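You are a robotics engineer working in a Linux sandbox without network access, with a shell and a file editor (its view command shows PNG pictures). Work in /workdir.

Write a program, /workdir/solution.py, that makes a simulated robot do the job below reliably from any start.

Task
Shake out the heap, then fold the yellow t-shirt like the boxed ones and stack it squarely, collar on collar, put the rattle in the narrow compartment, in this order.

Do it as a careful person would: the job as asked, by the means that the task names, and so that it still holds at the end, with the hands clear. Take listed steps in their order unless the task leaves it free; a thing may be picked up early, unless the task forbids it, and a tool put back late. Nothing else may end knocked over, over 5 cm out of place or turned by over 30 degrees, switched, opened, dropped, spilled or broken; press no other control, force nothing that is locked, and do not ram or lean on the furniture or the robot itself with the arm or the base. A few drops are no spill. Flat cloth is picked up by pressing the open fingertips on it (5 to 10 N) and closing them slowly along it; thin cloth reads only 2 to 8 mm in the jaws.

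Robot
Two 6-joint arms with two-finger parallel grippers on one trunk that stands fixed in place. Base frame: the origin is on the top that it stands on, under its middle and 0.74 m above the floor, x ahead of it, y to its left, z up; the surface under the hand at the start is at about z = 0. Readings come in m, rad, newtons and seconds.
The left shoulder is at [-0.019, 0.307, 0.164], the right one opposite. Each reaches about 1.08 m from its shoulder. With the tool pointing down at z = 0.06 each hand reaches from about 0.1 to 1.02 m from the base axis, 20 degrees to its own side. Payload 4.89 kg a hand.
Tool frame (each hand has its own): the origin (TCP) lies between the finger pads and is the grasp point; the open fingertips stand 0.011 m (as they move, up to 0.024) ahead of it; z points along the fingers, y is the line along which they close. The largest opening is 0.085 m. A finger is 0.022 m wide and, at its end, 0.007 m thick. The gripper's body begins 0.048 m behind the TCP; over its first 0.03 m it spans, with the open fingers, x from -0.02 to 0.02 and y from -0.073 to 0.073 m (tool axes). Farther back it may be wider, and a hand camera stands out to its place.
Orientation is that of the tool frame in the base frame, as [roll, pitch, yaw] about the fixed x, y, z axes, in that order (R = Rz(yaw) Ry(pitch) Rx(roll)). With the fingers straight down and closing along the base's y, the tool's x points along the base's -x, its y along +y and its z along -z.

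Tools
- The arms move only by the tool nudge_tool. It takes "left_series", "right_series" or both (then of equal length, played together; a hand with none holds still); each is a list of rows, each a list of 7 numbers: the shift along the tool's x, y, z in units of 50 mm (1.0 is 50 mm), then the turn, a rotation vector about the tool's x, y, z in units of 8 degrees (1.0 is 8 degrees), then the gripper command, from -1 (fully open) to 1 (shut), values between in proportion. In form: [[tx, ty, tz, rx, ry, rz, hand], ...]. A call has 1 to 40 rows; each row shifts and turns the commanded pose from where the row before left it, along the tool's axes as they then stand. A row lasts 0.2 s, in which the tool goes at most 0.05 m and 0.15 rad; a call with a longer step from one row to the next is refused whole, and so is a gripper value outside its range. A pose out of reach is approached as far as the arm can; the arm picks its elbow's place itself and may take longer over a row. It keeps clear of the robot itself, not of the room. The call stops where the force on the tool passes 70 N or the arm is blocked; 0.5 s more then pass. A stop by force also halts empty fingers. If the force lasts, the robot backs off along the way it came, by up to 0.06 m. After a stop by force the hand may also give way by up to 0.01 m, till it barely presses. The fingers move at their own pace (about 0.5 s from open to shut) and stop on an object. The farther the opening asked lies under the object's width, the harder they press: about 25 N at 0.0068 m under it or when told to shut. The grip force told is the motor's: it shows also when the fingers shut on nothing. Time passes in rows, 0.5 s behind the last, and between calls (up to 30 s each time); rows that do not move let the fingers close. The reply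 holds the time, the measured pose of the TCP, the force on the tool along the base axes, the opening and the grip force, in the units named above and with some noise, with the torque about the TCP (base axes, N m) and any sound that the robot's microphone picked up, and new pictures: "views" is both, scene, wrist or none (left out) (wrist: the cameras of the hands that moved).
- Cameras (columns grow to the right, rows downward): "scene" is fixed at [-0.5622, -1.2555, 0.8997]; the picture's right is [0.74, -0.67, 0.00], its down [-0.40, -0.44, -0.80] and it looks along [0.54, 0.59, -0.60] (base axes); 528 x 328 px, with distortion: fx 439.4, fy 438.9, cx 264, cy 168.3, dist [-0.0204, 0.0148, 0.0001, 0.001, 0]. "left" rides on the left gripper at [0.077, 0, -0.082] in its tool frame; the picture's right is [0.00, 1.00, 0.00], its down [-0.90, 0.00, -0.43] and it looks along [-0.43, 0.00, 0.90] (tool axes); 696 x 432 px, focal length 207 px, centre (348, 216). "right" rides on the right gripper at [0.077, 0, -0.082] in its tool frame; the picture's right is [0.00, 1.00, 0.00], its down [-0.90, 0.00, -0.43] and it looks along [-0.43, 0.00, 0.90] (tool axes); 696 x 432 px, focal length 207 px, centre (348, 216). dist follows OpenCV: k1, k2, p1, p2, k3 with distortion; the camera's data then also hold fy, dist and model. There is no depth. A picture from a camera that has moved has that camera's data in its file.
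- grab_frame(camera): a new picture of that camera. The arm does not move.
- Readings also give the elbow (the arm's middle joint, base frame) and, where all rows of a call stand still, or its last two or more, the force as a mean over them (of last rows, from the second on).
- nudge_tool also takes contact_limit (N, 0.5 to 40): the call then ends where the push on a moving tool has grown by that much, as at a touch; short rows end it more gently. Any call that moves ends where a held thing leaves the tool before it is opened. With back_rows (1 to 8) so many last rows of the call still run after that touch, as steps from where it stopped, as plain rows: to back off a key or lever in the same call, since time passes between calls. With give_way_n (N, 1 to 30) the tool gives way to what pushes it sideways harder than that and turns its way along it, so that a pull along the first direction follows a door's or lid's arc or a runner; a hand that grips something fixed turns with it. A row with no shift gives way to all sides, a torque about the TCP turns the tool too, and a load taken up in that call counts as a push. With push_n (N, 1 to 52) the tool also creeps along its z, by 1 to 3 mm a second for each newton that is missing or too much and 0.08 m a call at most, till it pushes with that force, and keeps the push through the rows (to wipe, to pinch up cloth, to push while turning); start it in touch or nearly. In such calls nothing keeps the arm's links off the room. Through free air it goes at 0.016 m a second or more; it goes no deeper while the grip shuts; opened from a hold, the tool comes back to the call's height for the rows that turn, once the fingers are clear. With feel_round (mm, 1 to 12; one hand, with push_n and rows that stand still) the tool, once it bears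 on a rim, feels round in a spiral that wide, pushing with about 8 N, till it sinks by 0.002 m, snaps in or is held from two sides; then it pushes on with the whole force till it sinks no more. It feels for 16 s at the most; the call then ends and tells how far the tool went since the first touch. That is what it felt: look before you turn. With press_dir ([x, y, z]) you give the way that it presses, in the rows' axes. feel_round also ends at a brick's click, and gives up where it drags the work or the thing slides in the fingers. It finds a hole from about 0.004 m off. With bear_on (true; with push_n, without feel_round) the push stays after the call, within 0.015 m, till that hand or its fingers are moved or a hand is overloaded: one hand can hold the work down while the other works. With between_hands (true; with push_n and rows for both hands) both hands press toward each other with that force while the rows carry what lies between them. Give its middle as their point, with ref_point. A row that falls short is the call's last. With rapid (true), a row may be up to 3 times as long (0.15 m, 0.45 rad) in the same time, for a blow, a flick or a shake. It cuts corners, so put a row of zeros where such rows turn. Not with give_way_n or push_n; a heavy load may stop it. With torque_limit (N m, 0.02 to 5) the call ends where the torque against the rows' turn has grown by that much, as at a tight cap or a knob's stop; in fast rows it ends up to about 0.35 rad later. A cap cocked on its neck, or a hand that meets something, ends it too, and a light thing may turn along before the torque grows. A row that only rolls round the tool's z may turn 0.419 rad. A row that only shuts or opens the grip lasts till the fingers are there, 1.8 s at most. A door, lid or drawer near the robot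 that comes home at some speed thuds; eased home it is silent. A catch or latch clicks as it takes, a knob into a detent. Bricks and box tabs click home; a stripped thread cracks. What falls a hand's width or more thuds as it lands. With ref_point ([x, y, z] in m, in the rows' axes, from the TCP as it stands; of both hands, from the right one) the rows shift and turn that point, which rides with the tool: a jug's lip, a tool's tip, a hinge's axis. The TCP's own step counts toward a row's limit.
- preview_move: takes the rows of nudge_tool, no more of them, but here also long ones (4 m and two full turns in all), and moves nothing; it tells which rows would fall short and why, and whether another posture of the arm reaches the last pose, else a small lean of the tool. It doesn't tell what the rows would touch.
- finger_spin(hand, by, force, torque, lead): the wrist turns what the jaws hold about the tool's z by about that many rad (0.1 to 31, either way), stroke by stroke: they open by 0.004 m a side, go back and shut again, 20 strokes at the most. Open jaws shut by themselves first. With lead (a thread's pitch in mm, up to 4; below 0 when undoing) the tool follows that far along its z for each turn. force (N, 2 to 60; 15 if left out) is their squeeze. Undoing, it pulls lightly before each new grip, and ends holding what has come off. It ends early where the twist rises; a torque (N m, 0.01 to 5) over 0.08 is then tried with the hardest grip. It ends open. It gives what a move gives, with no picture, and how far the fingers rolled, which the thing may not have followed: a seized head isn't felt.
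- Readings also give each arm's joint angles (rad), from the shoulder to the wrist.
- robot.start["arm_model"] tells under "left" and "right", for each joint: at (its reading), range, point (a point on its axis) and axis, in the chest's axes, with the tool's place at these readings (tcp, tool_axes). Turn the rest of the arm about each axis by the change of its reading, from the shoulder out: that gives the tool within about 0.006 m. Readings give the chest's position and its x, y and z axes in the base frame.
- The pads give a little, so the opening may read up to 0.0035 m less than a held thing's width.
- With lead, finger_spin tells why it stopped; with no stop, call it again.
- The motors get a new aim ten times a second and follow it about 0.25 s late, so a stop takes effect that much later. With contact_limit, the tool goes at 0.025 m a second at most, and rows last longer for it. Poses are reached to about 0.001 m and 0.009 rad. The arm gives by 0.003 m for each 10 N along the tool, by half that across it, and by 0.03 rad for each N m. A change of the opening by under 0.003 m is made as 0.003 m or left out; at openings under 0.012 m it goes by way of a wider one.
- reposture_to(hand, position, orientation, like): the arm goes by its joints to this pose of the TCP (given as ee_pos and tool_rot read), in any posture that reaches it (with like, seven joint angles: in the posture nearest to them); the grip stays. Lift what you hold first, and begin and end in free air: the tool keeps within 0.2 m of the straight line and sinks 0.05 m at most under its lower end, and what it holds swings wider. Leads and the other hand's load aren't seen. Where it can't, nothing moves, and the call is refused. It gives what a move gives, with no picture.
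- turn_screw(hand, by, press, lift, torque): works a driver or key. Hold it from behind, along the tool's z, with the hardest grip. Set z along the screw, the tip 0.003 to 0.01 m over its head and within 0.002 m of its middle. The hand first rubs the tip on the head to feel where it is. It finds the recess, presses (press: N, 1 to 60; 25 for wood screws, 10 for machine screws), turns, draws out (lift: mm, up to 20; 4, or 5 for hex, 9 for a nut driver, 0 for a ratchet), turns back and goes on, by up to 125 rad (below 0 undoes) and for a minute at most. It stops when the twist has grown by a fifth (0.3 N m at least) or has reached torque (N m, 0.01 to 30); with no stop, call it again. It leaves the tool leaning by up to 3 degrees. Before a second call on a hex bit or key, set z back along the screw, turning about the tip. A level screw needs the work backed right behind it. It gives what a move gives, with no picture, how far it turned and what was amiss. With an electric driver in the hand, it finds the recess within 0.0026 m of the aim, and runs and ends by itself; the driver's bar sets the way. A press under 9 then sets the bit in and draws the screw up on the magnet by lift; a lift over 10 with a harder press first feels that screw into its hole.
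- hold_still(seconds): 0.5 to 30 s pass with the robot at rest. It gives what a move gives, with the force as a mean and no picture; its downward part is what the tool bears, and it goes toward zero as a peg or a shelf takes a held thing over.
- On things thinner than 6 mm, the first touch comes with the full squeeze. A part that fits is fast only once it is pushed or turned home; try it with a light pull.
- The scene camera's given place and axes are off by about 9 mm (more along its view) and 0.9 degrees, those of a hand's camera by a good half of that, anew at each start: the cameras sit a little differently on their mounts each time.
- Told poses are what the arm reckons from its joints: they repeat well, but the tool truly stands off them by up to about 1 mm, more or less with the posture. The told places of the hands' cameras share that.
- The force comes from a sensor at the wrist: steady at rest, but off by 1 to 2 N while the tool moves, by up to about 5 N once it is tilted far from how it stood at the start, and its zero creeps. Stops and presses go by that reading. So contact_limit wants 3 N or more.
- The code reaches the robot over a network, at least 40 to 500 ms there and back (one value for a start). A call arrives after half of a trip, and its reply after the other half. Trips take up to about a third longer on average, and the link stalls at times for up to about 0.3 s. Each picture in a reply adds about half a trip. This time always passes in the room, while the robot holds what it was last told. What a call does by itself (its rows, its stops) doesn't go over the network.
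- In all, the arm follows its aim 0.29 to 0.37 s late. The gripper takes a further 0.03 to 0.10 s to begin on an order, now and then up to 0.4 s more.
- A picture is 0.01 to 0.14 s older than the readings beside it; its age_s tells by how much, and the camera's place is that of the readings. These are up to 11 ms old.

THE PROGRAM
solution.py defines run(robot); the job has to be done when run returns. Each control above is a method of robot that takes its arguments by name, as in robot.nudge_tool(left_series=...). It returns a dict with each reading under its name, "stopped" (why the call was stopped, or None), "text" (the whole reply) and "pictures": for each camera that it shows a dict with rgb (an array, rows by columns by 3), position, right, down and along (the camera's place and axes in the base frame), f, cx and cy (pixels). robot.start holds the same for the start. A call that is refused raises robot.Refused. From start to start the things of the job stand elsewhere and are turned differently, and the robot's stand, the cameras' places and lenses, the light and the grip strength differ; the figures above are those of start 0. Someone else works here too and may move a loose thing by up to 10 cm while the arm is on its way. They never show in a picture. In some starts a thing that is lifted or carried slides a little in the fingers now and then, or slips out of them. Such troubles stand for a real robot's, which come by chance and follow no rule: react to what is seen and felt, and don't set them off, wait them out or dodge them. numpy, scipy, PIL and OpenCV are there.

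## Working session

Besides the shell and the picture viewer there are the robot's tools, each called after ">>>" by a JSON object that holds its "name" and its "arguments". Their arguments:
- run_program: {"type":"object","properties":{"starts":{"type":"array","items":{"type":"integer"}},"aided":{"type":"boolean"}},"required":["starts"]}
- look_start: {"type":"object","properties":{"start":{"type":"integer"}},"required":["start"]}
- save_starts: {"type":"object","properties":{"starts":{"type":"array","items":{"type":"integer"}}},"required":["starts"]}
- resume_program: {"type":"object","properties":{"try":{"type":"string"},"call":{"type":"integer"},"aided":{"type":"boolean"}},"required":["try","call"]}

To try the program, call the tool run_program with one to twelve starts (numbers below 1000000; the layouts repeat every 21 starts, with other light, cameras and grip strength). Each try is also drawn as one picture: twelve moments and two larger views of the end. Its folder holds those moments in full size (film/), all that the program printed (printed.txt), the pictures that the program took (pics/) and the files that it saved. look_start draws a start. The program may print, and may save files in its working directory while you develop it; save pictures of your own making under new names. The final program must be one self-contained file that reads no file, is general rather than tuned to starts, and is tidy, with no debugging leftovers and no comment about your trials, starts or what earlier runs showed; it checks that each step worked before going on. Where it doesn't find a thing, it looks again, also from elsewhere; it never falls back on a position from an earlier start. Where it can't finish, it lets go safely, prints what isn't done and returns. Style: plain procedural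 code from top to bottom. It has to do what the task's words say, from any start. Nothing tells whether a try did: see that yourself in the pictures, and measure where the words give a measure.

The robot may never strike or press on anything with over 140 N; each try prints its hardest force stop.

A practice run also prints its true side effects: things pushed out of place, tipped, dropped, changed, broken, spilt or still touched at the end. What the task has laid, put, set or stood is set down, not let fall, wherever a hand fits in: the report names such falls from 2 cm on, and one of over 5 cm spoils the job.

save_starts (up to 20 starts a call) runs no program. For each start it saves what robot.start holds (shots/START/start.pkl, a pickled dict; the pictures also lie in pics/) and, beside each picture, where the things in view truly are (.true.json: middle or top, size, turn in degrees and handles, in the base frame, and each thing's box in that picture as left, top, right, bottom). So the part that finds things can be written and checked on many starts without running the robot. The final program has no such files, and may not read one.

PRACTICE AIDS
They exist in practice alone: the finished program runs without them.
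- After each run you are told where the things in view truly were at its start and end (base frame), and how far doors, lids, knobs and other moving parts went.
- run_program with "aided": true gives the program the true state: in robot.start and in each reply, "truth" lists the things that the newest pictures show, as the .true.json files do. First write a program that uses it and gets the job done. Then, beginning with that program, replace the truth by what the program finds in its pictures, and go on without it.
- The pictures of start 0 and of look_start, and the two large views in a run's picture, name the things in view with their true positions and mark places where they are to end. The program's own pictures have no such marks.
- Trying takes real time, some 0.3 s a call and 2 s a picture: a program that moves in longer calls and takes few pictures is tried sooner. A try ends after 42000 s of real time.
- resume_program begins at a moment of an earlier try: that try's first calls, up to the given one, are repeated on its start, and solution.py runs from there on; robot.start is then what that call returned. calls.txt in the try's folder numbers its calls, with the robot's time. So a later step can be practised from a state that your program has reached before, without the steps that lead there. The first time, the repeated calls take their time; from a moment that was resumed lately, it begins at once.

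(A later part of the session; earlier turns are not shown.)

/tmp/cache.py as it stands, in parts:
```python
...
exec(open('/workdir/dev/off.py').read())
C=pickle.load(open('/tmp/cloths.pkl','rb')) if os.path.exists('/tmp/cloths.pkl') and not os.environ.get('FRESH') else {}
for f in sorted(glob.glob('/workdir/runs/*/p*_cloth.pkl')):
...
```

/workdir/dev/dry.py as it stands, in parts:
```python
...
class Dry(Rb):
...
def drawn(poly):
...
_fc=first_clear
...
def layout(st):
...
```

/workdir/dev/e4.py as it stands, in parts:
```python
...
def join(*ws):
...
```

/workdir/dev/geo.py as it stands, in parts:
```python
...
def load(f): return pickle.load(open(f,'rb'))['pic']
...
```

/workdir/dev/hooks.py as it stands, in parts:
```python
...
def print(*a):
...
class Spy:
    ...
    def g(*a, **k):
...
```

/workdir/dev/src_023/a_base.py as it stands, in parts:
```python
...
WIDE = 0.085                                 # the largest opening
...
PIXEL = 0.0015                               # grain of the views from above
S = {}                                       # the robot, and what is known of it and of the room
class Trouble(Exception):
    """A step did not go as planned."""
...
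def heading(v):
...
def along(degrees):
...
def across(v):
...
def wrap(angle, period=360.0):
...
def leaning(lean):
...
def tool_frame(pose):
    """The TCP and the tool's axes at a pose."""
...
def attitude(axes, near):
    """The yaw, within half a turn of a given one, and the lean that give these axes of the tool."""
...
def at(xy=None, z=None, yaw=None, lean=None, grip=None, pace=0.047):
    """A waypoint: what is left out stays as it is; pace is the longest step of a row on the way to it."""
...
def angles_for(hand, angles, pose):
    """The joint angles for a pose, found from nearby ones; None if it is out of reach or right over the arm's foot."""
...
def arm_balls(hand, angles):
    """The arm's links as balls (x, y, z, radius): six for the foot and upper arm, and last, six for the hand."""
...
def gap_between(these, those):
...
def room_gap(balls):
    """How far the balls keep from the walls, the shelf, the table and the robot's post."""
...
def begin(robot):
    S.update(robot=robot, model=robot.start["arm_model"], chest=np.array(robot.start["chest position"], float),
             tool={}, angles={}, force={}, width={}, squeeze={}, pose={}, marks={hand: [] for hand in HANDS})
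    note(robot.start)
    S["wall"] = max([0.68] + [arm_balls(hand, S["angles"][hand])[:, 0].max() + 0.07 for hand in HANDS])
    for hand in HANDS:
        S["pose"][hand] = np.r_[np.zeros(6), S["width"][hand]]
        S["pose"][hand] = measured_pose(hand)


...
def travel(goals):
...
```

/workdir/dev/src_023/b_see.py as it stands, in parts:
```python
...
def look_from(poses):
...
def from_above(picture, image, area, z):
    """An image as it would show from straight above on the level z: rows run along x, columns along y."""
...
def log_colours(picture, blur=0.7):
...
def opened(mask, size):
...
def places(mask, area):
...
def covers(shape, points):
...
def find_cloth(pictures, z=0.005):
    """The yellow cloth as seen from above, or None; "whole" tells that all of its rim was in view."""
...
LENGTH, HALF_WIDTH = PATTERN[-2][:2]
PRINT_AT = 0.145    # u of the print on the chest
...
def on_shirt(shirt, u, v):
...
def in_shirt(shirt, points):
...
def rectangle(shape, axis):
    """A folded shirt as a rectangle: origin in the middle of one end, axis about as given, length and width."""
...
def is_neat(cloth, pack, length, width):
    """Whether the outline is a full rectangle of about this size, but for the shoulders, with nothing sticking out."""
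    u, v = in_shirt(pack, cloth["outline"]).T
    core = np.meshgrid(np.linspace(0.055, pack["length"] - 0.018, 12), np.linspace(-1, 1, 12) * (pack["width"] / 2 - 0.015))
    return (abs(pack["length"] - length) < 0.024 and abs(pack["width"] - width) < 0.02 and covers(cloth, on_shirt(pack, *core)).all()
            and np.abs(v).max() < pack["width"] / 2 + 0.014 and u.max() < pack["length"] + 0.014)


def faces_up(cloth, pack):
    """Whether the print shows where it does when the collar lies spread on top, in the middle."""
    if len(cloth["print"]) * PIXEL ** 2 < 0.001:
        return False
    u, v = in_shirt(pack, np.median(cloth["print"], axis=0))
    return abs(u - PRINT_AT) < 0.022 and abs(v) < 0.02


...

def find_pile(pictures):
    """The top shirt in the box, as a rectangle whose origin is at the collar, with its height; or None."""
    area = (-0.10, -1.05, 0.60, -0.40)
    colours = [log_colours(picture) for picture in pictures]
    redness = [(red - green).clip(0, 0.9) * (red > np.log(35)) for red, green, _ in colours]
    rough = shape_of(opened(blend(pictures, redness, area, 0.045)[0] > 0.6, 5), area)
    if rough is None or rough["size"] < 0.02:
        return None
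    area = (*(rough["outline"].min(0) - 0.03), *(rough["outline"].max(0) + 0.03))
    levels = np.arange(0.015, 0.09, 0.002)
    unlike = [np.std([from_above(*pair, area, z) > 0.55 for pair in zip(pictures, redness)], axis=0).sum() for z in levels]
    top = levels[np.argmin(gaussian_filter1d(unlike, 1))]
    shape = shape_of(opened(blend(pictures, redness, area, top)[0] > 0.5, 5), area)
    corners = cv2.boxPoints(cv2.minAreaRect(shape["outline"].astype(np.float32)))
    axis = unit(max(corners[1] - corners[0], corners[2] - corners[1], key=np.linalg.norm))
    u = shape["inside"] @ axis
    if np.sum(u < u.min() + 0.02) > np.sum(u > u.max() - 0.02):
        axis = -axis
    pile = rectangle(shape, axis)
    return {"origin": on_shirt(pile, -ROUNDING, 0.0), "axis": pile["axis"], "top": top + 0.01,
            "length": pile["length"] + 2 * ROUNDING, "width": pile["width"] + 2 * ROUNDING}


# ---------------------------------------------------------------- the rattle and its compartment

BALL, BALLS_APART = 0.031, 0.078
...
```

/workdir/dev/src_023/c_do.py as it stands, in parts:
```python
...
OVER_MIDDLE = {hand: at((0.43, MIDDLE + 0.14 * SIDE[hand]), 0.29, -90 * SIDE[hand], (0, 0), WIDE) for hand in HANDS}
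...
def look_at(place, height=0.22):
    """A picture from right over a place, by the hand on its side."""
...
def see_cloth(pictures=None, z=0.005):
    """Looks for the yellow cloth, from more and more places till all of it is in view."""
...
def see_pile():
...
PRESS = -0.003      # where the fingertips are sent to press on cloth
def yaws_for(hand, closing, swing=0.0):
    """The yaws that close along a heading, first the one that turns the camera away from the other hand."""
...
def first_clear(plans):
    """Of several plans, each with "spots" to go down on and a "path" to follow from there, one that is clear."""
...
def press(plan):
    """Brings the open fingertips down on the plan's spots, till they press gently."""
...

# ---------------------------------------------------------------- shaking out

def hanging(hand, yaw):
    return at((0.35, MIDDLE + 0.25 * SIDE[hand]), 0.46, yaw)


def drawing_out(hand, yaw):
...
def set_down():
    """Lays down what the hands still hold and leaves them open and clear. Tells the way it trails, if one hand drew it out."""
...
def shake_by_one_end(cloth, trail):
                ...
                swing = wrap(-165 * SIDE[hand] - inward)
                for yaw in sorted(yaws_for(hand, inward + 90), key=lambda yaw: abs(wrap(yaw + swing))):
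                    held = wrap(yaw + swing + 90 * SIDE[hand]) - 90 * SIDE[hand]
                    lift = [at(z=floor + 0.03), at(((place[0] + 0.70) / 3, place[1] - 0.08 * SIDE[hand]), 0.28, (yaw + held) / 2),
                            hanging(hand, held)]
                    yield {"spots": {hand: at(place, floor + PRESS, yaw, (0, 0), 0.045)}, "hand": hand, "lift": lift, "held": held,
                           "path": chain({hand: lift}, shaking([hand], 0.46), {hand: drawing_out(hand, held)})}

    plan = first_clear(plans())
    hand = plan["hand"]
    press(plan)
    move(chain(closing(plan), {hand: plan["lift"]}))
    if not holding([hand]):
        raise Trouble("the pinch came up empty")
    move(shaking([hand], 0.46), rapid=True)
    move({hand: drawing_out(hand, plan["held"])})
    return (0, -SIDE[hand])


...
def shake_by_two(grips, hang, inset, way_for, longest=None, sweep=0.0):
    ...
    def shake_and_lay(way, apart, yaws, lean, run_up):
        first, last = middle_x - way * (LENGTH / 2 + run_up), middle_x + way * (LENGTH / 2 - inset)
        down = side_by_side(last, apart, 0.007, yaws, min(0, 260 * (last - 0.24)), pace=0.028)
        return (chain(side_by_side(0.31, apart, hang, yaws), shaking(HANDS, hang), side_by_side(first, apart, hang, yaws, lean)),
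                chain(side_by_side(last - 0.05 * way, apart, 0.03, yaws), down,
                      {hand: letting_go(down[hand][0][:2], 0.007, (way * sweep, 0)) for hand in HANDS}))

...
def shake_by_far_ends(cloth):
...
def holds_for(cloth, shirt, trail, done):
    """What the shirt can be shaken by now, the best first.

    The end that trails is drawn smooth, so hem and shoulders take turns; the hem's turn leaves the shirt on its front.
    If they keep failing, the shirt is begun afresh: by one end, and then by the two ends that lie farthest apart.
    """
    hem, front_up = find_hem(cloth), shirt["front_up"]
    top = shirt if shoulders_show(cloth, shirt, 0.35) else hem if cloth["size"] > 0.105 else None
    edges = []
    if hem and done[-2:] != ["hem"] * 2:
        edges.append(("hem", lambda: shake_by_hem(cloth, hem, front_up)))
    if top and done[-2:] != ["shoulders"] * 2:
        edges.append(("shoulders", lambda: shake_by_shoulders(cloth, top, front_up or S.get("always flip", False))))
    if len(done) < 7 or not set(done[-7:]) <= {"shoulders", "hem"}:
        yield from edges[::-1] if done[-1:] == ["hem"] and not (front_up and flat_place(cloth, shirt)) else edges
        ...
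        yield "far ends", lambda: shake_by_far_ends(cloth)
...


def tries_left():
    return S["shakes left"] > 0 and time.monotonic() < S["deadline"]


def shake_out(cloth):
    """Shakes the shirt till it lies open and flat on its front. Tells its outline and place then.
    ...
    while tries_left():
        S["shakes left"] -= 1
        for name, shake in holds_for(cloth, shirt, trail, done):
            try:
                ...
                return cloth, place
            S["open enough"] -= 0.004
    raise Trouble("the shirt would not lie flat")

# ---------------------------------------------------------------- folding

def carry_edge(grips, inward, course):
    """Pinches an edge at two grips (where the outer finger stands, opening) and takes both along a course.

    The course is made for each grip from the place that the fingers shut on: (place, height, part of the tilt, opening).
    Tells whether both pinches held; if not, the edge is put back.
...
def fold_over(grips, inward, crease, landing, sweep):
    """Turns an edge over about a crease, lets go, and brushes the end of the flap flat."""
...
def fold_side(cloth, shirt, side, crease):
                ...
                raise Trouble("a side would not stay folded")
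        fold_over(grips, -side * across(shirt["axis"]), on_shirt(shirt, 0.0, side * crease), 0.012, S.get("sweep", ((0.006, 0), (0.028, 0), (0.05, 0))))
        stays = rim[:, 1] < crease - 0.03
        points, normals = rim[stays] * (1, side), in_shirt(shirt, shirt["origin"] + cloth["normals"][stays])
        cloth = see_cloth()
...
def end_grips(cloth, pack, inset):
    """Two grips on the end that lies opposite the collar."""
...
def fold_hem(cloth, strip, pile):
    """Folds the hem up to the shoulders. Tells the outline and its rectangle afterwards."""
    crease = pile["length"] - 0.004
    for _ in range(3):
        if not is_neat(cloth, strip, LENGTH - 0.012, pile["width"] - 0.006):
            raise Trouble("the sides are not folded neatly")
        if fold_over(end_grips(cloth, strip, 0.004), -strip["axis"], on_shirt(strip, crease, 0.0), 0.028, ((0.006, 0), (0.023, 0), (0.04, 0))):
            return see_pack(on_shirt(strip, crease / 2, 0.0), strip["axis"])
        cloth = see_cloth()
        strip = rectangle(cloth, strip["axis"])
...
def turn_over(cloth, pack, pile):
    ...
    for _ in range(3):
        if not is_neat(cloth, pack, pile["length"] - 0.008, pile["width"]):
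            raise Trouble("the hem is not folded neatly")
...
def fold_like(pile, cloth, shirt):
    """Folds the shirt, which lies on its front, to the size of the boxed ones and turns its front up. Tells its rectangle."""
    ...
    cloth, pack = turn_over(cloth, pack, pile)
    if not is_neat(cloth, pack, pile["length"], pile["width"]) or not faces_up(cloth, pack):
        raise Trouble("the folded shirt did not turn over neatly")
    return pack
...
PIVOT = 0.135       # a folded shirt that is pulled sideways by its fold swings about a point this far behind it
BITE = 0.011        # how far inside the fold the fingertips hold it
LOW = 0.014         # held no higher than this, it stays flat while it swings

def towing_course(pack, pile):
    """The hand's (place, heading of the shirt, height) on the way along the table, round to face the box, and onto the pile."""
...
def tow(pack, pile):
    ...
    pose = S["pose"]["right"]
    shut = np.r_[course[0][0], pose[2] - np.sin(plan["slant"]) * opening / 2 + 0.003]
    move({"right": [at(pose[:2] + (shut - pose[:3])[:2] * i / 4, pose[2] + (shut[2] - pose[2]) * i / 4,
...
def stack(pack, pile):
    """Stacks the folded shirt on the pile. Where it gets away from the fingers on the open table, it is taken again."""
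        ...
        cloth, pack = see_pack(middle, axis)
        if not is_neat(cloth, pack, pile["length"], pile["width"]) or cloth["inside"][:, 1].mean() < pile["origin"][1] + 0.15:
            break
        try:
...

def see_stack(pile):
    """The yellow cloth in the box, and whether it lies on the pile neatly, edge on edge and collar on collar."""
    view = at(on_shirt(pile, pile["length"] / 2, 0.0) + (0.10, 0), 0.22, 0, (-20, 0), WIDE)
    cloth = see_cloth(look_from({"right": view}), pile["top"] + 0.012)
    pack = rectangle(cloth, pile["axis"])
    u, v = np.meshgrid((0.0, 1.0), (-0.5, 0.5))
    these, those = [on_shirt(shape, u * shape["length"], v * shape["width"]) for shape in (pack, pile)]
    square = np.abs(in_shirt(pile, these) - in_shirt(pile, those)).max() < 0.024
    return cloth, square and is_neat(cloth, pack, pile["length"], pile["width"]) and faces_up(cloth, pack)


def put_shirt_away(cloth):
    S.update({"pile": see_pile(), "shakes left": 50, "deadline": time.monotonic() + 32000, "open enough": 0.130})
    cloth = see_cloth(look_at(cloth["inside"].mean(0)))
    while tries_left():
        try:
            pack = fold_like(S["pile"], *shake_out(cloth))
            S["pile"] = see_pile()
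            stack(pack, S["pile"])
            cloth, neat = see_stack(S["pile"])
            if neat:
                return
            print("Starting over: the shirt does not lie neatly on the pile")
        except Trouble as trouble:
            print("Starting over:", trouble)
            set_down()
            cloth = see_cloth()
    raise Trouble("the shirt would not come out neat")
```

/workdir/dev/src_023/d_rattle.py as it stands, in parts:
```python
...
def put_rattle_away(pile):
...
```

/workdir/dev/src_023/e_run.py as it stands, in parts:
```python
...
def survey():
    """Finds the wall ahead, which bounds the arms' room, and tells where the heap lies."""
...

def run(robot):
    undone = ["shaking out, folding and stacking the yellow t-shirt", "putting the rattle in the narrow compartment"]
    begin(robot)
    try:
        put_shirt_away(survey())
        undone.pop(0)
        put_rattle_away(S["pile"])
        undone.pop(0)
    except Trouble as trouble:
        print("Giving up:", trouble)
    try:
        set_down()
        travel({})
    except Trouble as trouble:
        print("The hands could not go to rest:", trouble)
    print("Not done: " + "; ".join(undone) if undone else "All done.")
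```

```bash
cd /workdir; cat > /tmp/t26.py <<'E'
exec(open('/workdir/dev/dry.py').read())
# the least roll needed along the last pull, for each layout
def state(pose,q):
    q=angles_for('right',q,pose)
    if q is None: return None,-1,-1
    b=arm_balls('right',q)
    return q,gap_between(b[:6],b[-6:])-0.01,room_gap(b)
for st in range(20):
    pile=layout(st)[0]
    if pile is None: continue
    begin(Dry(0)); S['wall']=0.742; travel({}); ahead=pile['axis']; yaw=heading(ahead)%360-270
    print(st,pile['origin'],'%.0f'%wrap(heading(ahead)-180))
    for lean in (25,35,45,55):
        out=[]
        for aside in (0,12,22):
            q=S['angles']['right'].copy(); g=[]
            for u in np.r_[-0.1,0,0.06,0.12,0.16,0.195,0.213]:
                axes = leaning(-across(ahead) * aside) @ tool_frame(at(0, 0, yaw, -ahead * lean))[1]
                pose=at(on_shirt(pile,u,0.),0.079 if u<0.2 else 0.055); pose[3:6]=np.hstack(attitude(axes,yaw))
                q2,s,r=state(pose,q)
                if q2 is not None: q=q2
                g.append(min(s,0.099))
            out.append(' '.join('%3.0f'%(1000*x) for x in g[2:]))
        if pile['origin'][1]>-0.74: print('   lean',lean,' | '.join(out))
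E
python /tmp/t26.py; grep -l "fall short\|fell short" runs/*/log.txt | head
```

```text
0 [ 0.333 -0.776] 0
1 [ 0.291 -0.727] -10
   lean 25  45  12   2   3   4 |  75  48  40  41  40 |  99  77  70  71  69
   lean 35  20  -7 -11  -4   1 |  50  28  25  31  33 |  76  57  54  59  59
   lean 45  -0 -20 -18  -7   4 |  28  11  13  23  29 |  53  38  39  47  51
   lean 55 -15 -27 -20  -5  10 |   9  -2   4  17  27 |  31  20  25  37  45
2 [ 0.355 -0.686] -1
   lean 25  58  19   4   0  -2 |  85  53  41  38  35 |  99  81  71  68  64
   lean 35  31  -3 -12 -10  -7 |  60  32  24  25  26 |  84  60  53  54  53
   lean 45   9 -19 -23 -15  -7 |  36  12   9  15  20 |  60  39  36  40  43
   lean 55  -6 -28 -26 -15  -1 |  16  -3  -2   8  17 |  37  20  20  28  35
3 [ 0.343 -0.767] -19
4 [ 0.329 -0.783] -11
5 [ 0.364 -0.664] 4
   lean 25  52  17   6   5   5 |  81  52  43  43  41 |  99  81  73  73  70
   lean 35  27  -3  -8  -3   1 |  56  32  28  32  33 |  82  60  56  60  60
   lean 45   6 -17 -17  -7   3 |  34  15  15  23  28 |  58  41  41  48  51
   lean 55  -9 -24 -19  -5   9 |  14   1   5  17  26 |  36  23  27  37  44
6 [ 0.323 -0.776] 7
7 [ 0.27  -0.649] 13
   lean 25  12  27  46  67  77 |  49  62  79  98  99 |  79  90  99  99  99
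   lean 35   3  26  49  73  85 |  38  57  78  99  99 |  66  83  99  99  99
   lean 45  -1  29  55  81  91 |  29  54  78  99  99 |  53  76  98  99  99
   lean 55   0  34  62  87  97 |  22  53  79  99  99 |  42  70  95  99  99
8 [ 0.318 -0.69 ] -1
   lean 25  37  10   5  10  13 |  68  47  43  47  48 |  95  76  73  77  76
   lean 35  13  -6  -5   5  12 |  45  29  31  39  43 |  72  58  59  66  68
   lean 45  -5 -17 -10   5  16 |  25  15  21  33  40 |  50  41  46  56  62
   lean 55 -17 -21  -9   8  23 |   7   3  13  29  40 |  29  25  34  48  57
9 [ 0.316 -0.69 ] -1
   lean 25  36  10   6  11  13 |  67  47  43  48  48 |  94  76  73  77  76
   lean 35  12  -6  -4   6  13 |  45  29  31  40  43 |  71  58  59  67  69
   lean 45  -6 -17  -9   6  17 |  24  15  21  34  41 |  49  41  46  57  63
   lean 55 -17 -21  -9   9  25 |   7   3  14  30  41 |  29  25  35  49  58
10 [ 0.366 -0.667] 0
   lean 25  50   7 -11 -16 -18 |  77  41  27  23  19 |  99  69  57  54  49
   lean 35  22 -17 -29 -28 -24 |  50  18   9   9   9 |  74  46  38  38  37
   lean 45  -3 -35 -40 -33 -24 |  25  -3  -7  -2   3 |  48  24  20  24  26
   lean 55 -19 -45 -44 -33 -17 |   3 -20 -19 -10   0 |  24   4   3  11  18
11 [ 0.337 -0.649] 2
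   lean 25  12 -20 -26 -20 -17 |  44  19  14  19  19 |  70  49  45  49  47
   lean 35 -15 -39 -37 -24 -16 |  18  -1   1  10  14 |  45  29  30  38  40
   lean 45 -37 -52 -42 -24 -11 |  -5 -17 -10   4  12 |  21  10  16  28  34
   lean 55 -50 -55 -40 -19  -2 | -25 -30 -18   1  14 |  -2  -7   3  19  29
12 [ 0.315 -0.783] -8
13 [ 0.34  -0.716] 10
   lean 25  99  90  91  98  99 |  99  99  99  99  99 |  99  99  99  99  99
   lean 35  86  80  86  96  99 |  99  99  99  99  99 |  99  99  99  99  99
   lean 45  75  74  84  97  99 |  99  99  99  99  99 |  99  99  99  99  99
   lean 55  68  72  84  99  99 |  90  94  99  99  99 |  99  99  99  99  99
14 [ 0.341 -0.723] -10
   lean 25  72  24   1 -10 -16 |  96  56  37  28  21 |  99  82  66  58  51
   lean 35  44  -2 -20 -26 -26 |  69  31  16  11   8 |  91  58  45  40  37
   lean 45  19 -22 -36 -36 -29 |  43   8  -3  -3  -1 |  65  34  24  24  23
   lean 55   1 -35 -43 -38 -25 |  21 -11 -18 -14  -6 |  41  12   5   8  13
15 [ 0.386 -0.676] -5
   lean 25  71  14 -1000 -1000 -1000 |  92  44  20   7  -3 |  99  69  48  37  28
   lean 35  39 -1000 -1000 -1000 -1000 |  62  16  -5 -14 -19 |  83  42  24  16  10
   lean 45  12 -1000 -1000 -67 -60 |  34 -10 -27 -32 -31 |  55  16   1  -3  -5
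   lean 55  -8 -56 -72 -70 -54 |  10 -32 -45 -45 -37 |  28  -9 -21 -21 -18
16 [ 0.381 -0.695] -9
   lean 25  81  21 -1000 -1000 -1000 |  99  49  22   5  -7 |  99  73  49  35  24
   lean 35  49 -1000 -1000 -1000 -1000 |  70  19  -5 -18 -25 |  89  45  23  12   5
   lean 45  21 -1000 -1000 -1000 -69 |  41  -8 -29 -38 -40 |  60  17  -2  -9 -13
   lean 55  -1 -1000 -76 -80 -64 |  17 -31 -50 -53 -47 |  34  -9 -25 -29 -27
17 [ 0.323 -0.649] 3
   lean 25   4 -20 -19 -10  -5 |  38  20  20  28  29 |  66  50  50  57  57
   lean 35 -21 -35 -27 -12  -2 |  14   3   9  21  27 |  42  32  37  48  51
   lean 45 -40 -44 -29  -9   4 |  -7 -11   0  17  27 |  20  16  25  40  47
   lean 55 -51 -45 -26  -4  14 | -25 -21  -5  15  29 |  -1   1  15  33  44
18 [ 0.389 -0.777] -7
19 [ 0.302 -0.654] 3
   lean 25  -3 -17 -10   3  10 |  33  23  28  39  42 |  62  53  57  67  69
   lean 35 -25 -28 -15   4  14 |  12   9  19  35  42 |  41  38  47  60  65
   lean 45 -40 -33 -14   8  22 |  -7  -2  14  33  43 |  20  24  37  54  62
   lean 55 -48 -32 -10  14  32 | -22 -10  10  32  46 |   1  11  29  49  60
runs/014_start2/log.txt
runs/016_start111/log.txt
runs/016_start112/log.txt
runs/016_start117/log.txt
runs/016_start122/log.txt
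runs/017_start112/log.txt
runs/022_start220/log.txt
```

```bash
cd /workdir; cat dev/big.py; python dev/big.py v/a.png 4 1.3 runs/023_start329/p021_cloth.pkl runs/023_start334/p013_cloth.pkl runs/023_start331/p024_cloth.pkl runs/023_start332/p015_cloth.pkl runs/023_start331/p023_cloth.pkl runs/023_start332/p014_cloth.pkl runs/023_start330/p015_cloth.pkl runs/023_start330/p016_cloth.pkl
```

```text
# big.py out cols scale files... : tight, enlarged views from above
exec(open('/workdir/dev/off.py').read())
out,cols,sc=sys.argv[1],int(sys.argv[2]),float(sys.argv[3]); ims=[]
for f in sys.argv[4:]:
    d=pickle.load(open(f,'rb')); S['wall']=d['wall']
    if 'pic' in d:
        im=d['pic']['rgb'].copy()
        if 'scene' in f:
            t=[t for t in d['truth'] if t['name'].startswith('yellow')][0]['centre']; c=(project(d['pic'],t)+100).astype(int)
            im=cv2.resize(np.pad(im,((100,100),(100,100),(0,0)))[c[1]-70:c[1]+70,c[0]-70:c[0]+70],None,fx=2*sc,fy=2*sc,interpolation=cv2.INTER_CUBIC)
        label(im,f[5:]); ims.append(im); continue
    P=d['pictures']; z=d.get('z',0.045); c=find_cloth(P,z) if 'z' in d else None
    lo,hi=(c['outline'].min(0)-0.03,c['outline'].max(0)+0.03) if c is not None else ((0.0,-0.95),(0.45,-0.5))
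    area=(*lo,*hi); im=cv2.resize(rgb_top(P,area,z),None,fx=sc,fy=sc,interpolation=cv2.INTER_CUBIC)
    px=lambda q:(int((q[1]-area[1])/PIXEL*sc),int((q[0]-area[0])/PIXEL*sc))
    if not os.environ.get('RAW'):
        for th in d.get('truth') or []:
            if th['name'].startswith('yellow'):
                for q,col in zip(th['own_corners']+[th['neck']],[(0,0,255),(0,160,255),(255,0,0),(255,0,255),(0,200,0)]): cv2.circle(im,px(q),4,col,1)
    for g in np.arange(-1,1,0.05):
        cv2.line(im,(px((0,g))[0],0),(px((0,g))[0],5),(0,0,0)); cv2.line(im,(0,px((g,0))[1]),(5,px((g,0))[1]),(0,0,0))
    label(im,f[5:-4],18); ims.append(im)
sheet(out,ims,cols,1)
```

View /workdir/v/a.png

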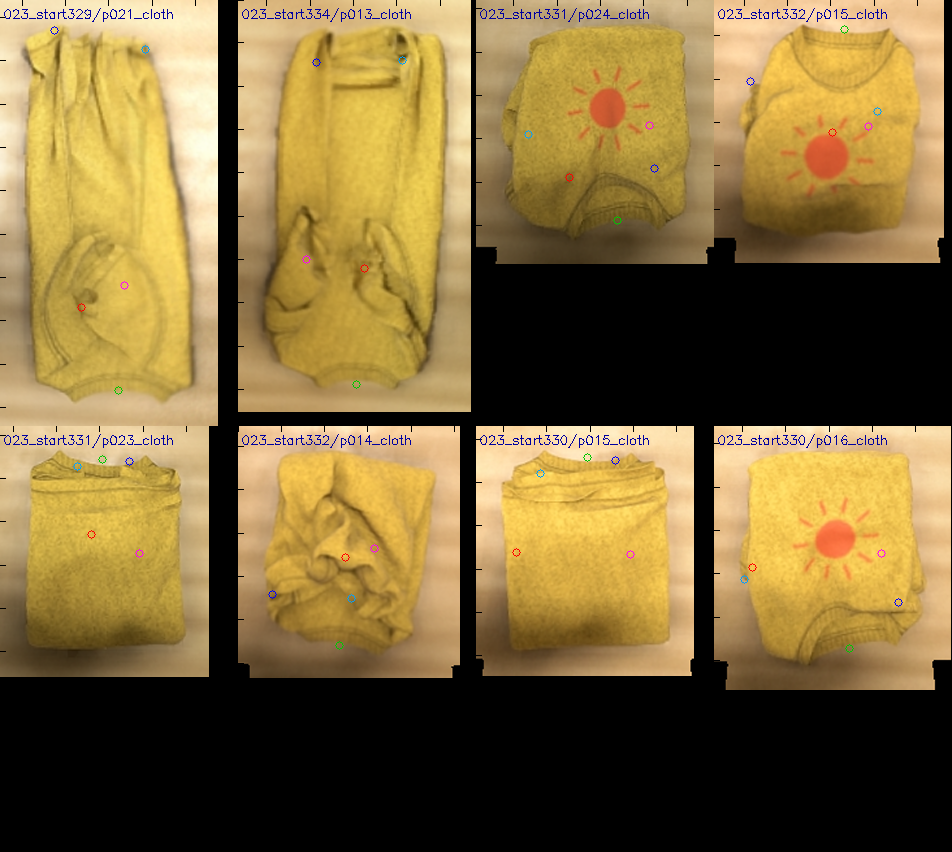

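```bash
cd /workdir; python - <<'E'
import re
def sub(f,a,b):
    s=open(f).read(); assert s.count(a)==1,(f,a,s.count(a)); open(f,'w').write(s.replace(a,b))
c='src/c_do.py'; b='src/b_see.py'; e='src/e_run.py'
sub(c,'''        first, last = middle_x - way * (LENGTH / 2 + run_up), middle_x + way * (LENGTH / 2 - inset)
''','''        first = middle_x - way * (LENGTH / 2 + run_up)
        last = max(middle_x + way * (LENGTH / 2 - inset), 0.30 if longest else 0.0)
''')
sub(c,'front_up or S.get("always flip", False))','front_up)')
sub(c,'''        fold_over(grips, -side * across(shirt["axis"]), on_shirt(shirt, 0.0, side * crease), 0.012, S.get("sweep", ((0.006, 0), (0.028, 0), (0.05, 0))))
''','''        fold_over(grips, -side * across(shirt["axis"]), on_shirt(shirt, 0.0, side * crease), 0.012,
                  ((0.006, 0), (0.018, 0.004), (0.03, 0.016)))
''')
sub(c,'''def tries_left():
    return S["shakes left"] > 0 and time.monotonic() < S["deadline"]
''','''def tries_left(reserve=0.0):
    """Whether more than this part is left of the shakes and of the time that the shirt may take."""
    return S["shakes"] < (1 - reserve) * MOST_SHAKES and time.monotonic() - S["began"] < (1 - reserve) * MOST_SECONDS
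''')
sub(c,'''        S["shakes left"] -= 1
''','''        S["shakes"] += 1
''')
sub(c,'S["open enough"] -= 0.004','S["open enough"] -= 0.002')
sub(c,'''# ---------------------------------------------------------------- shaking out

''','''# ---------------------------------------------------------------- shaking out

MOST_SHAKES, MOST_SECONDS = 50, 32000


''')
sub(c,'''# ---------------------------------------------------------------- folding

''','''# ---------------------------------------------------------------- folding

STRETCH = 0.008     # a folded shirt gets about this much longer when it is turned over, and again when it is towed


''')
sub(c,'''    crease = pile["length"] - 0.004
''','''    crease = pile["length"] - 2 * STRETCH + 0.004
''')
sub(c,'is_neat(cloth, strip, LENGTH - 0.012, pile["width"] - 0.006)','is_neat(cloth, strip, LENGTH - 0.005, pile["width"] - 0.006)')
sub(c,'''        if fold_over(end_grips(cloth, strip, 0.004), -strip["axis"], on_shirt(strip, crease, 0.0), 0.028, ((0.006, 0), (0.023, 0), (0.04, 0))):
''','''        if fold_over(end_grips(cloth, strip, 0.004), -strip["axis"], on_shirt(strip, crease, 0.0), 0.028,
                     ((0.006, 0), (0.023, 0), (0.04, 0))):
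''')
sub(c,'is_neat(cloth, pack, pile["length"] - 0.008, pile["width"])','is_neat(cloth, pack, pile["length"] - 2 * STRETCH, pile["width"] - 0.006)')
sub(c,'''    if not is_neat(cloth, pack, pile["length"], pile["width"]) or not faces_up(cloth, pack):
''','''    if not is_neat(cloth, pack, pile["length"] - STRETCH, pile["width"]) or not faces_up(cloth, pack):
''')
s=open(c).read()
i,j=s.index('def towing_course'),s.index('    plan = first_clear(plans())\n    press(plan)\n    pose = S["pose"]["right"]')
s=s[:i]+'''def towing_course(pack, pile, aside):
    """The hand's (place, heading of the shirt, height) on the way along the table, round to face the box, and onto the pile.

    A hand that leans aside makes the shirt trail askew, so the last pull comes in at an angle that makes up for it.
    """
    here, facing = on_shirt(pack, pack["length"] - BITE - PIVOT, 0.0), heading(pack["axis"])
    reach, axis = (pile["length"] + pack["length"]) / 2 - BITE - 0.023, along(heading(pile["axis"]) - 0.2 * aside)
    end = on_shirt(pile, reach, 0.0)
    ahead = end - axis * (reach + min(0.23, S["wall"] - 0.125 - pile["origin"][0]))
    stops = [(ahead + (-0.01, 0.27), LOW)] * bool(here[1] > ahead[1] + 0.37)
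    stops += [(ahead, LOW), (ahead + 0.005 * axis, LOW)]
    stops += [(place, pile["top"] + 0.033) for place in (ahead + 0.025 * axis, end - PIVOT * axis)]
    course = [(here, facing, LOW)]
    for place, z in stops:
        swing = wrap(heading(place - here) - facing)
        if abs(swing) > 0.5:
            course += [(here, facing + part, LOW) for part in np.linspace(0, swing, int(abs(swing) / 15) + 2)[1:]]
        here, facing = place, facing + swing
        course.append((here, facing, z))
    return [(place + PIVOT * along(way), way, z) for place, way, z in course]


def tow(pack, pile):
    """Takes the folded shirt by the middle of its fold, draws it onto the pile and lets go there.

    Near the arm's own foot, the hand has to lean less far back and a little aside.
    """
    straight, opening, ahead, top = towing_course(pack, pile, 0), 0.055, pile["axis"], pile["top"]
    (held, start, _), (end, finish, _) = straight[0], straight[-1]
    end = end + 0.017 * ahead
    leave = [at(end + 0.008 * ahead, top + 0.016, pace=0.02), at(end, top + 0.009), at(z=top + 0.014, grip=0.016),
             at(end + 0.003 * ahead, top + 0.018, grip=0.03), at(end + 0.03 * ahead, top + 0.028, pace=0.015), at(z=0.15)]

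    def plans():
        for tilt, yaw in product((35, 28), yaws_for("right", start, (finish - start) / 2)):
            slant, last_yaw = np.radians(tilt), yaw + finish - start
            spot = at(on_shirt(pack, pack["length"] + 0.004 - np.cos(slant) * opening / 2, 0.0),
                      PRESS + np.sin(slant) * (opening / 2 + 0.007) - 0.003, yaw, -tilt * pack["axis"], opening)
            for lean, aside in ((35, 0), (30, 5), (28, 10), (27, 15), (25, 22), (20, 30)):
                path = [at(place, z, yaw + way - start, -tilt * along(way), pace=0.04)
                        for place, way, z in towing_course(pack, pile, aside)]
                for point in path:
                    point[4] = max(point[4], -200 * (S["wall"] - 0.09 - point[0]))
                axes = leaning(-across(ahead) * aside) @ tool_frame(at(0, 0, last_yaw, -ahead * lean))[1]
                path[-1][3:6] = np.hstack(attitude(axes, last_yaw))
                yield {"spots": {"right": spot}, "course": path, "slant": slant, "path": {"right": path + leave}}

'''+s[j:]
i,j=s.index('def see_stack'),len(s)
s=s[:i]+'''def see_stack(pile):
    """The yellow cloth in the box, and whether it lies on the pile neatly, edge on edge and collar on collar."""
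    view = at(on_shirt(pile, pile["length"] / 2, 0.0) + (0.10, 0), 0.22, 0, (-20, 0), WIDE)
    pictures = look_from({"right": view})
    cloth = see_cloth(pictures, pile["top"] + 0.012)
    pack = rectangle(cloth, pile["axis"])
    return cloth, (lies_square(cloth, pack, pile) and not pile_shows(pictures[0], cloth, pile)
                   and is_neat(cloth, pack, pile["length"], pile["width"]) and faces_up(cloth, pack))


def put_shirt_away(cloth):
    """Shakes out, folds and stacks the shirt. Where that comes out untidy, it begins again while there is time to finish."""
    S.update({"pile": see_pile(), "shakes": 0, "open enough": 0.130})
    cloth = see_cloth(look_at(cloth["inside"].mean(0)))
    while tries_left():
        try:
            pack = fold_like(S["pile"], *shake_out(cloth))
            S["pile"] = see_pile()
            stack(pack, S["pile"])
            cloth, neat = see_stack(S["pile"])
            if neat:
                return
            if not tries_left(reserve=0.25):
                break
            print("Starting over: the shirt does not lie neatly on the pile")
        except Trouble as trouble:
            print("Starting over:", trouble)
            set_down()
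            cloth = see_cloth()
    raise Trouble("the shirt would not come out neat")
'''
open(c,'w').write(s)
sub(c,'shut = np.r_[course[0][0], pose[2]','shut = np.r_[held, pose[2]')
sub(c,'''        if not is_neat(cloth, pack, pile["length"], pile["width"]) or cloth["inside"][:, 1].mean() < pile["origin"][1] + 0.15:
''','''        near_box = cloth["inside"][:, 1].mean() < pile["origin"][1] + 0.15
        if near_box or not is_neat(cloth, pack, pile["length"] - STRETCH, pile["width"]):
''')
sub(b,'''    core = np.meshgrid(np.linspace(0.055, pack["length"] - 0.018, 12), np.linspace(-1, 1, 12) * (pack["width"] / 2 - 0.015))
    return (abs(pack["length"] - length) < 0.024 and abs(pack["width"] - width) < 0.02 and covers(cloth, on_shirt(pack, *core)).all()
            and np.abs(v).max() < pack["width"] / 2 + 0.014 and u.max() < pack["length"] + 0.014)
''','''    chest = np.meshgrid(np.linspace(0.055, min(pack["length"] - 0.028, 0.22), 12),
                        np.linspace(-1, 1, 12) * (pack["width"] / 2 - 0.017))
    return (abs(pack["length"] - length) < 0.024 and abs(pack["width"] - width) < 0.02
            and covers(cloth, on_shirt(pack, *chest)).all()
            and np.abs(v).max() < pack["width"] / 2 + 0.014 and u.max() < pack["length"] + 0.014)
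''')
sub(b,'abs(u - PRINT_AT) < 0.022','abs(u - PRINT_AT) < 0.028')
sub(b,'''def find_pile(pictures):
    """The top shirt in the box, as a rectangle whose origin is at the collar, with its height; or None."""
    area = (-0.10, -1.05, 0.60, -0.40)
    colours = [log_colours(picture) for picture in pictures]
    redness = [(red - green).clip(0, 0.9) * (red > np.log(35)) for red, green, _ in colours]
''','''def pile_colour(picture):
    red, green, _ = log_colours(picture)
    return (red - green).clip(0, 0.9) * (red > np.log(35))


def find_pile(pictures):
    """The top shirt in the box, as a rectangle whose origin is at the collar, with its height; or None."""
    area = (-0.10, -1.05, 0.60, -0.40)
    redness = [pile_colour(picture) for picture in pictures]
''')
sub(b,'''# ---------------------------------------------------------------- the rattle and its compartment
''','''def pile_shows(picture, cloth, pile):
    """Whether the yellow shirt leaves a good part of the shirt beneath it bare."""
    bare = (from_above(picture, pile_colour(picture), cloth["area"], pile["top"]) > 0.7) & ~cloth["mask"]
    near = np.linalg.norm(places(opened(bare, 5), cloth["area"]) - on_shirt(pile, pile["length"] / 2, 0.0), axis=1) < 0.17
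    return near.sum() * PIXEL ** 2 > 0.004


def lies_square(cloth, pack, pile):
    """Whether the outline keeps to the pile's edges and size, with its collar over the pile's."""
    rim, size = in_shirt(pile, cloth["outline"]), np.array([pile["length"], pile["width"]])
    low, high = rim.min(0) - size * (0, -0.5), rim.max(0) - size * (1, 0.5)
    return (np.abs([low, high]).max() < 0.022 and np.abs(high - low).max() < 0.025
            and abs(in_shirt(pile, pack["origin"])[1]) < 0.022 and pack["axis"] @ pile["axis"] > np.cos(np.radians(7)))


# ---------------------------------------------------------------- the rattle and its compartment
''')
s=open(e).read(); s=s[:s.index('def run(')]+'''def run(robot):
    begin(robot)
    undone = []
    for name, step in (("shaking out, folding and stacking the yellow t-shirt", lambda: put_shirt_away(survey())),
                       ("putting the rattle in the narrow compartment", lambda: put_rattle_away(S.get("pile") or see_pile()))):
        try:
            step()
        except Trouble as trouble:
            undone.append("%s (%s)" % (name, trouble))
    try:
        set_down()
        travel({})
    except Trouble as trouble:
        print("The hands could not go to rest:", trouble)
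    print("Not done: " + "; ".join(undone) if undone else "All done.")
'''
open(e,'w').write(s)
sub('src/a_base.py','''    S.update(robot=robot, model=robot.start["arm_model"], chest=np.array(robot.start["chest position"], float),
             tool={}''','''    S.update(robot=robot, model=robot.start["arm_model"], chest=np.array(robot.start["chest position"], float),
             began=time.monotonic(), tool={}''')
E
cat > /tmp/t27.py <<'E'
exec(open('/workdir/dev/off.py').read())
L=[('020_start212',22),('020_start230',17),('023_start315',18),('023_start321',21),('023_start333',17),('023_start327',25),('023_start326',15),('023_start327',13),('023_start329',15),('023_start329',32),('023_start330',19),('023_start334',26)]
for r,n in L:
    d=pickle.load(open(f'/workdir/runs/{r}/p{n:03d}_cloth.pkl','rb')); S['wall']=d['wall']
    pf=[f for f in sorted(glob.glob(f'/workdir/runs/{r}/p*_pile.pkl')) if int(f.split('/')[-1][1:4])<n][-1]
    pile=find_pile(pickle.load(open(pf,'rb'))['pictures'])
    c=find_cloth(d['pictures'],d['z']); pk=rectangle(c,pile['axis']); picture=d['pictures'][0]
    bare = (from_above(picture, pile_colour(picture), c["area"], pile["top"]) > 0.7) & ~c["mask"]
    near = np.linalg.norm(places(opened(bare, 5), c["area"]) - on_shirt(pile, pile["length"] / 2, 0.0), axis=1) < 0.17
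    p0=pickle.load(open(pf,'rb'))['pictures'][0]; b0=opened(from_above(p0, pile_colour(p0), c["area"], pile["top"]) > 0.7,5)
    print(r,n,'square',lies_square(c,pk,pile),'shows',pile_shows(picture,c,pile),'%.4f (all red %.4f; uncovered %.4f)'%(near.sum()*PIXEL**2,opened(bare,5).sum()*PIXEL**2,b0.sum()*PIXEL**2),'neat',is_neat(c,pk,pile['length'],pile['width']),'face',faces_up(c,pk))
E
python /tmp/t27.py
```

```text
020_start212 22 square True shows False 0.0000 (all red 0.0000; uncovered 0.0286) neat True face True
020_start230 17 square True shows False 0.0000 (all red 0.0000; uncovered 0.0313) neat True face True
023_start315 18 square True shows False 0.0000 (all red 0.0000; uncovered 0.0301) neat True face True
023_start321 21 square True shows False 0.0000 (all red 0.0000; uncovered 0.0182) neat True face True
023_start333 17 square True shows False 0.0001 (all red 0.0001; uncovered 0.0319) neat True face True
023_start327 25 square True shows False 0.0000 (all red 0.0000; uncovered 0.0317) neat True face True
023_start326 15 square False shows False 0.0003 (all red 0.0003; uncovered 0.0322) neat True face True
023_start327 13 square True shows False 0.0000 (all red 0.0000; uncovered 0.0319) neat True face True
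023_start329 15 square True shows False 0.0000 (all red 0.0000; uncovered 0.0242) neat True face True
023_start329 32 square True shows False 0.0000 (all red 0.0000; uncovered 0.0242) neat True face True
023_start330 19 square False shows False 0.0000 (all red 0.0000; uncovered 0.0325) neat False face True
023_start334 26 square False shows False 0.0000 (all red 0.0000; uncovered 0.0329) neat False face True
```

```bash
cd /workdir; sed -i 's/pile\["top"\]) > 0.7) & ~cloth/pile["top"]) > 0.6) \& ~cloth/' src/b_see.py; sed -i 's/> 0\.7/> 0.6/g' /tmp/t27.py; python /tmp/t27.py | cut -c1-100; python dev/cache.py
cat > /tmp/t28.py <<'E'
exec(open('/workdir/dev/dry.py').read())
import io,contextlib
C=pickle.load(open('/tmp/cloths.pkl','rb'))
for k in sorted(C):
    if not (k.startswith('023_start316') or k.startswith('023_start322')): continue
    c,t,w=C[k]
    if not 0.04<c['size']<0.066: continue
    begin(Dry(0)); S['wall']=w; S['pile']=layout(0)[0]; travel(OVER_MIDDLE)
    o=io.StringIO()
    try:
        with contextlib.redirect_stdout(o): shake_by_far_ends(c)
        r=re.sub(r'\{.*\}|np.float64','',o.getvalue().strip())
    except Trouble as e: r=type(e).__name__+' '+str(e)[:12]
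    except AssertionError as e: r='ASSERT '+str(e)[:80]
    print(k,'%.3f %.2f'%(c['size'],w),r,flush=True)
E
python /tmp/t28.py
```

```text
020_start212 22 square True shows False 0.0000 (all red 0.0000; uncovered 0.0322) neat True face Tru
020_start230 17 square True shows False 0.0000 (all red 0.0000; uncovered 0.0332) neat True face Tru
023_start315 18 square True shows False 0.0000 (all red 0.0000; uncovered 0.0321) neat True face Tru
023_start321 21 square True shows False 0.0000 (all red 0.0000; uncovered 0.0319) neat True face Tru
023_start333 17 square True shows False 0.0001 (all red 0.0001; uncovered 0.0329) neat True face Tru
023_start327 25 square True shows False 0.0000 (all red 0.0000; uncovered 0.0330) neat True face Tru
023_start326 15 square False shows False 0.0007 (all red 0.0007; uncovered 0.0333) neat True face Tr
023_start327 13 square True shows False 0.0000 (all red 0.0000; uncovered 0.0330) neat True face Tru
023_start329 15 square True shows False 0.0000 (all red 0.0000; uncovered 0.0326) neat True face Tru
023_start329 32 square True shows False 0.0000 (all red 0.0000; uncovered 0.0326) neat True face Tru
023_start330 19 square False shows False 0.0001 (all red 0.0001; uncovered 0.0333) neat False face T
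023_start334 26 square False shows False 0.0001 (all red 0.0001; uncovered 0.0338) neat False face T
592
023_start316/p005 0.056 0.69 room 0.021 cpu 0.0  (-1, 0, -0.02)
023_start316/p006 0.049 0.69 room 0.021 cpu 0.0  (-1, 0, -0.02)
023_start316/p007 0.057 0.69 room 0.017 cpu 0.0  (-1, 0, -0.02)
023_start316/p008 0.057 0.69 room 0.021 cpu 0.0  (-1, 0, -0.02)
023_start316/p009 0.048 0.69 room 0.014 cpu 0.0  (-1, 0, -0.02)
023_start316/p010 0.050 0.69 room 0.021 cpu 0.0  (-1, 0, -0.02)
023_start316/p011 0.049 0.69 room 0.019 cpu 0.0  (-1, 0, -0.02)
023_start316/p012 0.046 0.69 room 0.021 cpu 0.0  (-1, 0, -0.02)
023_start316/p013 0.048 0.69 room 0.018 cpu 0.0  (-1, 0, -0.02)
023_start316/p014 0.045 0.69 room 0.021 cpu 0.0  (-1, 0, -0.02)
023_start316/p015 0.062 0.69 room 0.020 cpu 0.0  (-1, 0, -0.02)
023_start316/p016 0.063 0.69 room 0.021 cpu 0.0  (-1, 0, -0.02)
023_start316/p017 0.049 0.69 room 0.013 cpu 0.0  (-1, 0, -0.02)
023_start316/p018 0.048 0.69 room 0.021 cpu 0.0  (-1, 0, -0.02)
023_start316/p019 0.048 0.69 room 0.021 cpu 0.0  (-1, 0, -0.02)
023_start322/p004 0.046 0.69 room 0.021 cpu 0.0  (-1, 0, -0.02)
023_start322/p005 0.052 0.69 room 0.021 cpu 0.0  (-1, 0, -0.02)
023_start322/p006 0.050 0.69 room 0.018 cpu 0.0  (-1, 0, -0.02)
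023_start322/p007 0.060 0.69 room 0.021 cpu 0.0  (-1, 0, -0.02)
023_start322/p008 0.056 0.69 room 0.021 cpu 0.0  (-1, 0, -0.02)
023_start322/p009 0.056 0.69 room 0.021 cpu 0.0  (-1, 0, -0.02)
023_start322/p010 0.051 0.69 room 0.010 cpu 0.2  (-1, 0, -0.02)
023_start322/p011 0.047 0.69 room 0.021 cpu 0.0  (-1, 0, -0.02)
023_start322/p012 0.055 0.69 room 0.021 cpu 0.0  (-1, 0, -0.02)
023_start322/p013 0.060 0.69 room 0.021 cpu 0.0  (-1, 0, -0.02)
023_start322/p014 0.060 0.69 room 0.020 cpu 0.0  (-1, 0, -0.02)
023_start322/p015 0.058 0.69 room 0.021 cpu 0.0  (-1, 0, -0.02)
023_start322/p016 0.051 0.69 room 0.021 cpu 0.0  (-1, 0, -0.02)
023_start322/p017 0.051 0.69 room 0.021 cpu 0.0  (-1, 0, -0.02)
```

```bash
cd /workdir; cat > /tmp/t29.py <<'E'
exec(open('/workdir/dev/dry.py').read())
def strip_of(sh,w=0.187,L=0.42):
    return drawn(on_shirt(sh,np.array([0.01,0.01,L,L]),np.array([-w/2,w/2,w/2,-w/2])))
def first_clear(plans):
    global P
    t0=time.time(); P=_fc(plans); P['cpu']=time.time()-t0; return P
for st in range(20):
    pile=layout(st)[0]
    if pile is None: print(st,'no layout'); continue
    wall=0.69 if st in (1,6,7) else 0.742; out=[]
    for o,a in (((0.245,-0.04),0),((0.645 if wall>0.7 else 0.59,-0.04),180)):
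        begin(Dry(0)); S['wall']=wall; travel({}); s2={'origin':np.array(o)-0.01*along(a),'axis':along(a)}
        try:
            tow(rectangle(strip_of(s2,L=0.23),s2['axis']),pile); e=P['course'][-1]
            out.append('room %.3f cpu %.1f tilt %.0f lean %s'%(P['room'],P['cpu'],np.degrees(P['slant']),np.round([e[4:6]@pile['axis'],e[4:6]@across(pile['axis'])])))
        except Trouble as e: out.append('TROUBLE %s'%e)
    print(st,pile['origin'],'%.0f'%wrap(heading(pile['axis'])-180),' | '.join(out),flush=True)
E
python /tmp/t29.py
```

```text
0 [ 0.333 -0.776] 0 room 0.035 cpu 0.0 tilt 35 lean [-35.   0.] | room 0.035 cpu 0.7 tilt 35 lean [-35.   0.]
1 [ 0.291 -0.727] -10 room 0.009 cpu 0.5 tilt 35 lean [-30.  -5.] | room 0.009 cpu 1.2 tilt 35 lean [-30.  -5.]
2 [ 0.355 -0.686] -1 room 0.008 cpu 0.5 tilt 35 lean [-30.  -5.] | room 0.025 cpu 1.1 tilt 35 lean [-28.  -9.]
3 [ 0.343 -0.767] -19 room 0.018 cpu 0.9 tilt 35 lean [-27. -14.] | room 0.018 cpu 1.6 tilt 35 lean [-27. -14.]
4 [ 0.329 -0.783] -11 room 0.035 cpu 0.1 tilt 35 lean [-35.  -0.] | room 0.035 cpu 0.7 tilt 35 lean [-35.  -0.]
5 [ 0.364 -0.664] 4 room 0.012 cpu 0.5 tilt 35 lean [-30.  -5.] | room 0.012 cpu 1.0 tilt 35 lean [-30.  -5.]
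6 [ 0.323 -0.776] 7 room 0.029 cpu 0.0 tilt 35 lean [-35.   0.] | room 0.035 cpu 0.6 tilt 35 lean [-35.   0.]
7 [ 0.27  -0.649] 13 room 0.009 cpu 0.5 tilt 35 lean [-30.  -5.] | room 0.009 cpu 1.1 tilt 35 lean [-30.  -5.]
8 [ 0.318 -0.69 ] -1 room 0.012 cpu 0.3 tilt 35 lean [-30.  -5.] | room 0.012 cpu 0.9 tilt 35 lean [-30.  -5.]
9 [ 0.316 -0.69 ] -1 room 0.012 cpu 0.3 tilt 35 lean [-30.  -5.] | room 0.012 cpu 0.9 tilt 35 lean [-30.  -5.]
10 [ 0.366 -0.667] 0 room 0.009 cpu 0.7 tilt 35 lean [-28.  -9.] | room 0.009 cpu 1.3 tilt 35 lean [-28.  -9.]
11 [ 0.337 -0.649] 2 room 0.013 cpu 0.7 tilt 35 lean [-27. -14.] | room 0.013 cpu 1.4 tilt 35 lean [-27. -14.]
12 [ 0.315 -0.783] -8 room 0.035 cpu 0.1 tilt 35 lean [-35.   0.] | room 0.035 cpu 0.8 tilt 35 lean [-35.   0.]
13 [ 0.34  -0.716] 10 room 0.035 cpu 0.1 tilt 35 lean [-35.   0.] | room 0.035 cpu 0.7 tilt 35 lean [-35.   0.]
14 [ 0.341 -0.723] -10 room 0.010 cpu 0.8 tilt 35 lean [-28.  -9.] | room 0.011 cpu 1.5 tilt 35 lean [-28.  -9.]
15 [ 0.386 -0.676] -5 room 0.028 cpu 1.1 tilt 35 lean [-26. -21.] | room 0.028 cpu 1.7 tilt 35 lean [-26. -21.]
16 [ 0.381 -0.695] -9 room 0.025 cpu 1.1 tilt 35 lean [-26. -21.] | room 0.025 cpu 1.7 tilt 35 lean [-26. -21.]
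17 [ 0.323 -0.649] 3 room 0.012 cpu 1.1 tilt 35 lean [-27. -14.] | room 0.012 cpu 1.6 tilt 35 lean [-27. -14.]
18 [ 0.389 -0.777] -7 room 0.035 cpu 0.1 tilt 35 lean [-35.  -0.] | room 0.035 cpu 0.7 tilt 35 lean [-35.  -0.]
19 [ 0.302 -0.654] 3 room 0.011 cpu 1.0 tilt 35 lean [-27. -14.] | room 0.011 cpu 1.7 tilt 35 lean [-27. -14.]
```

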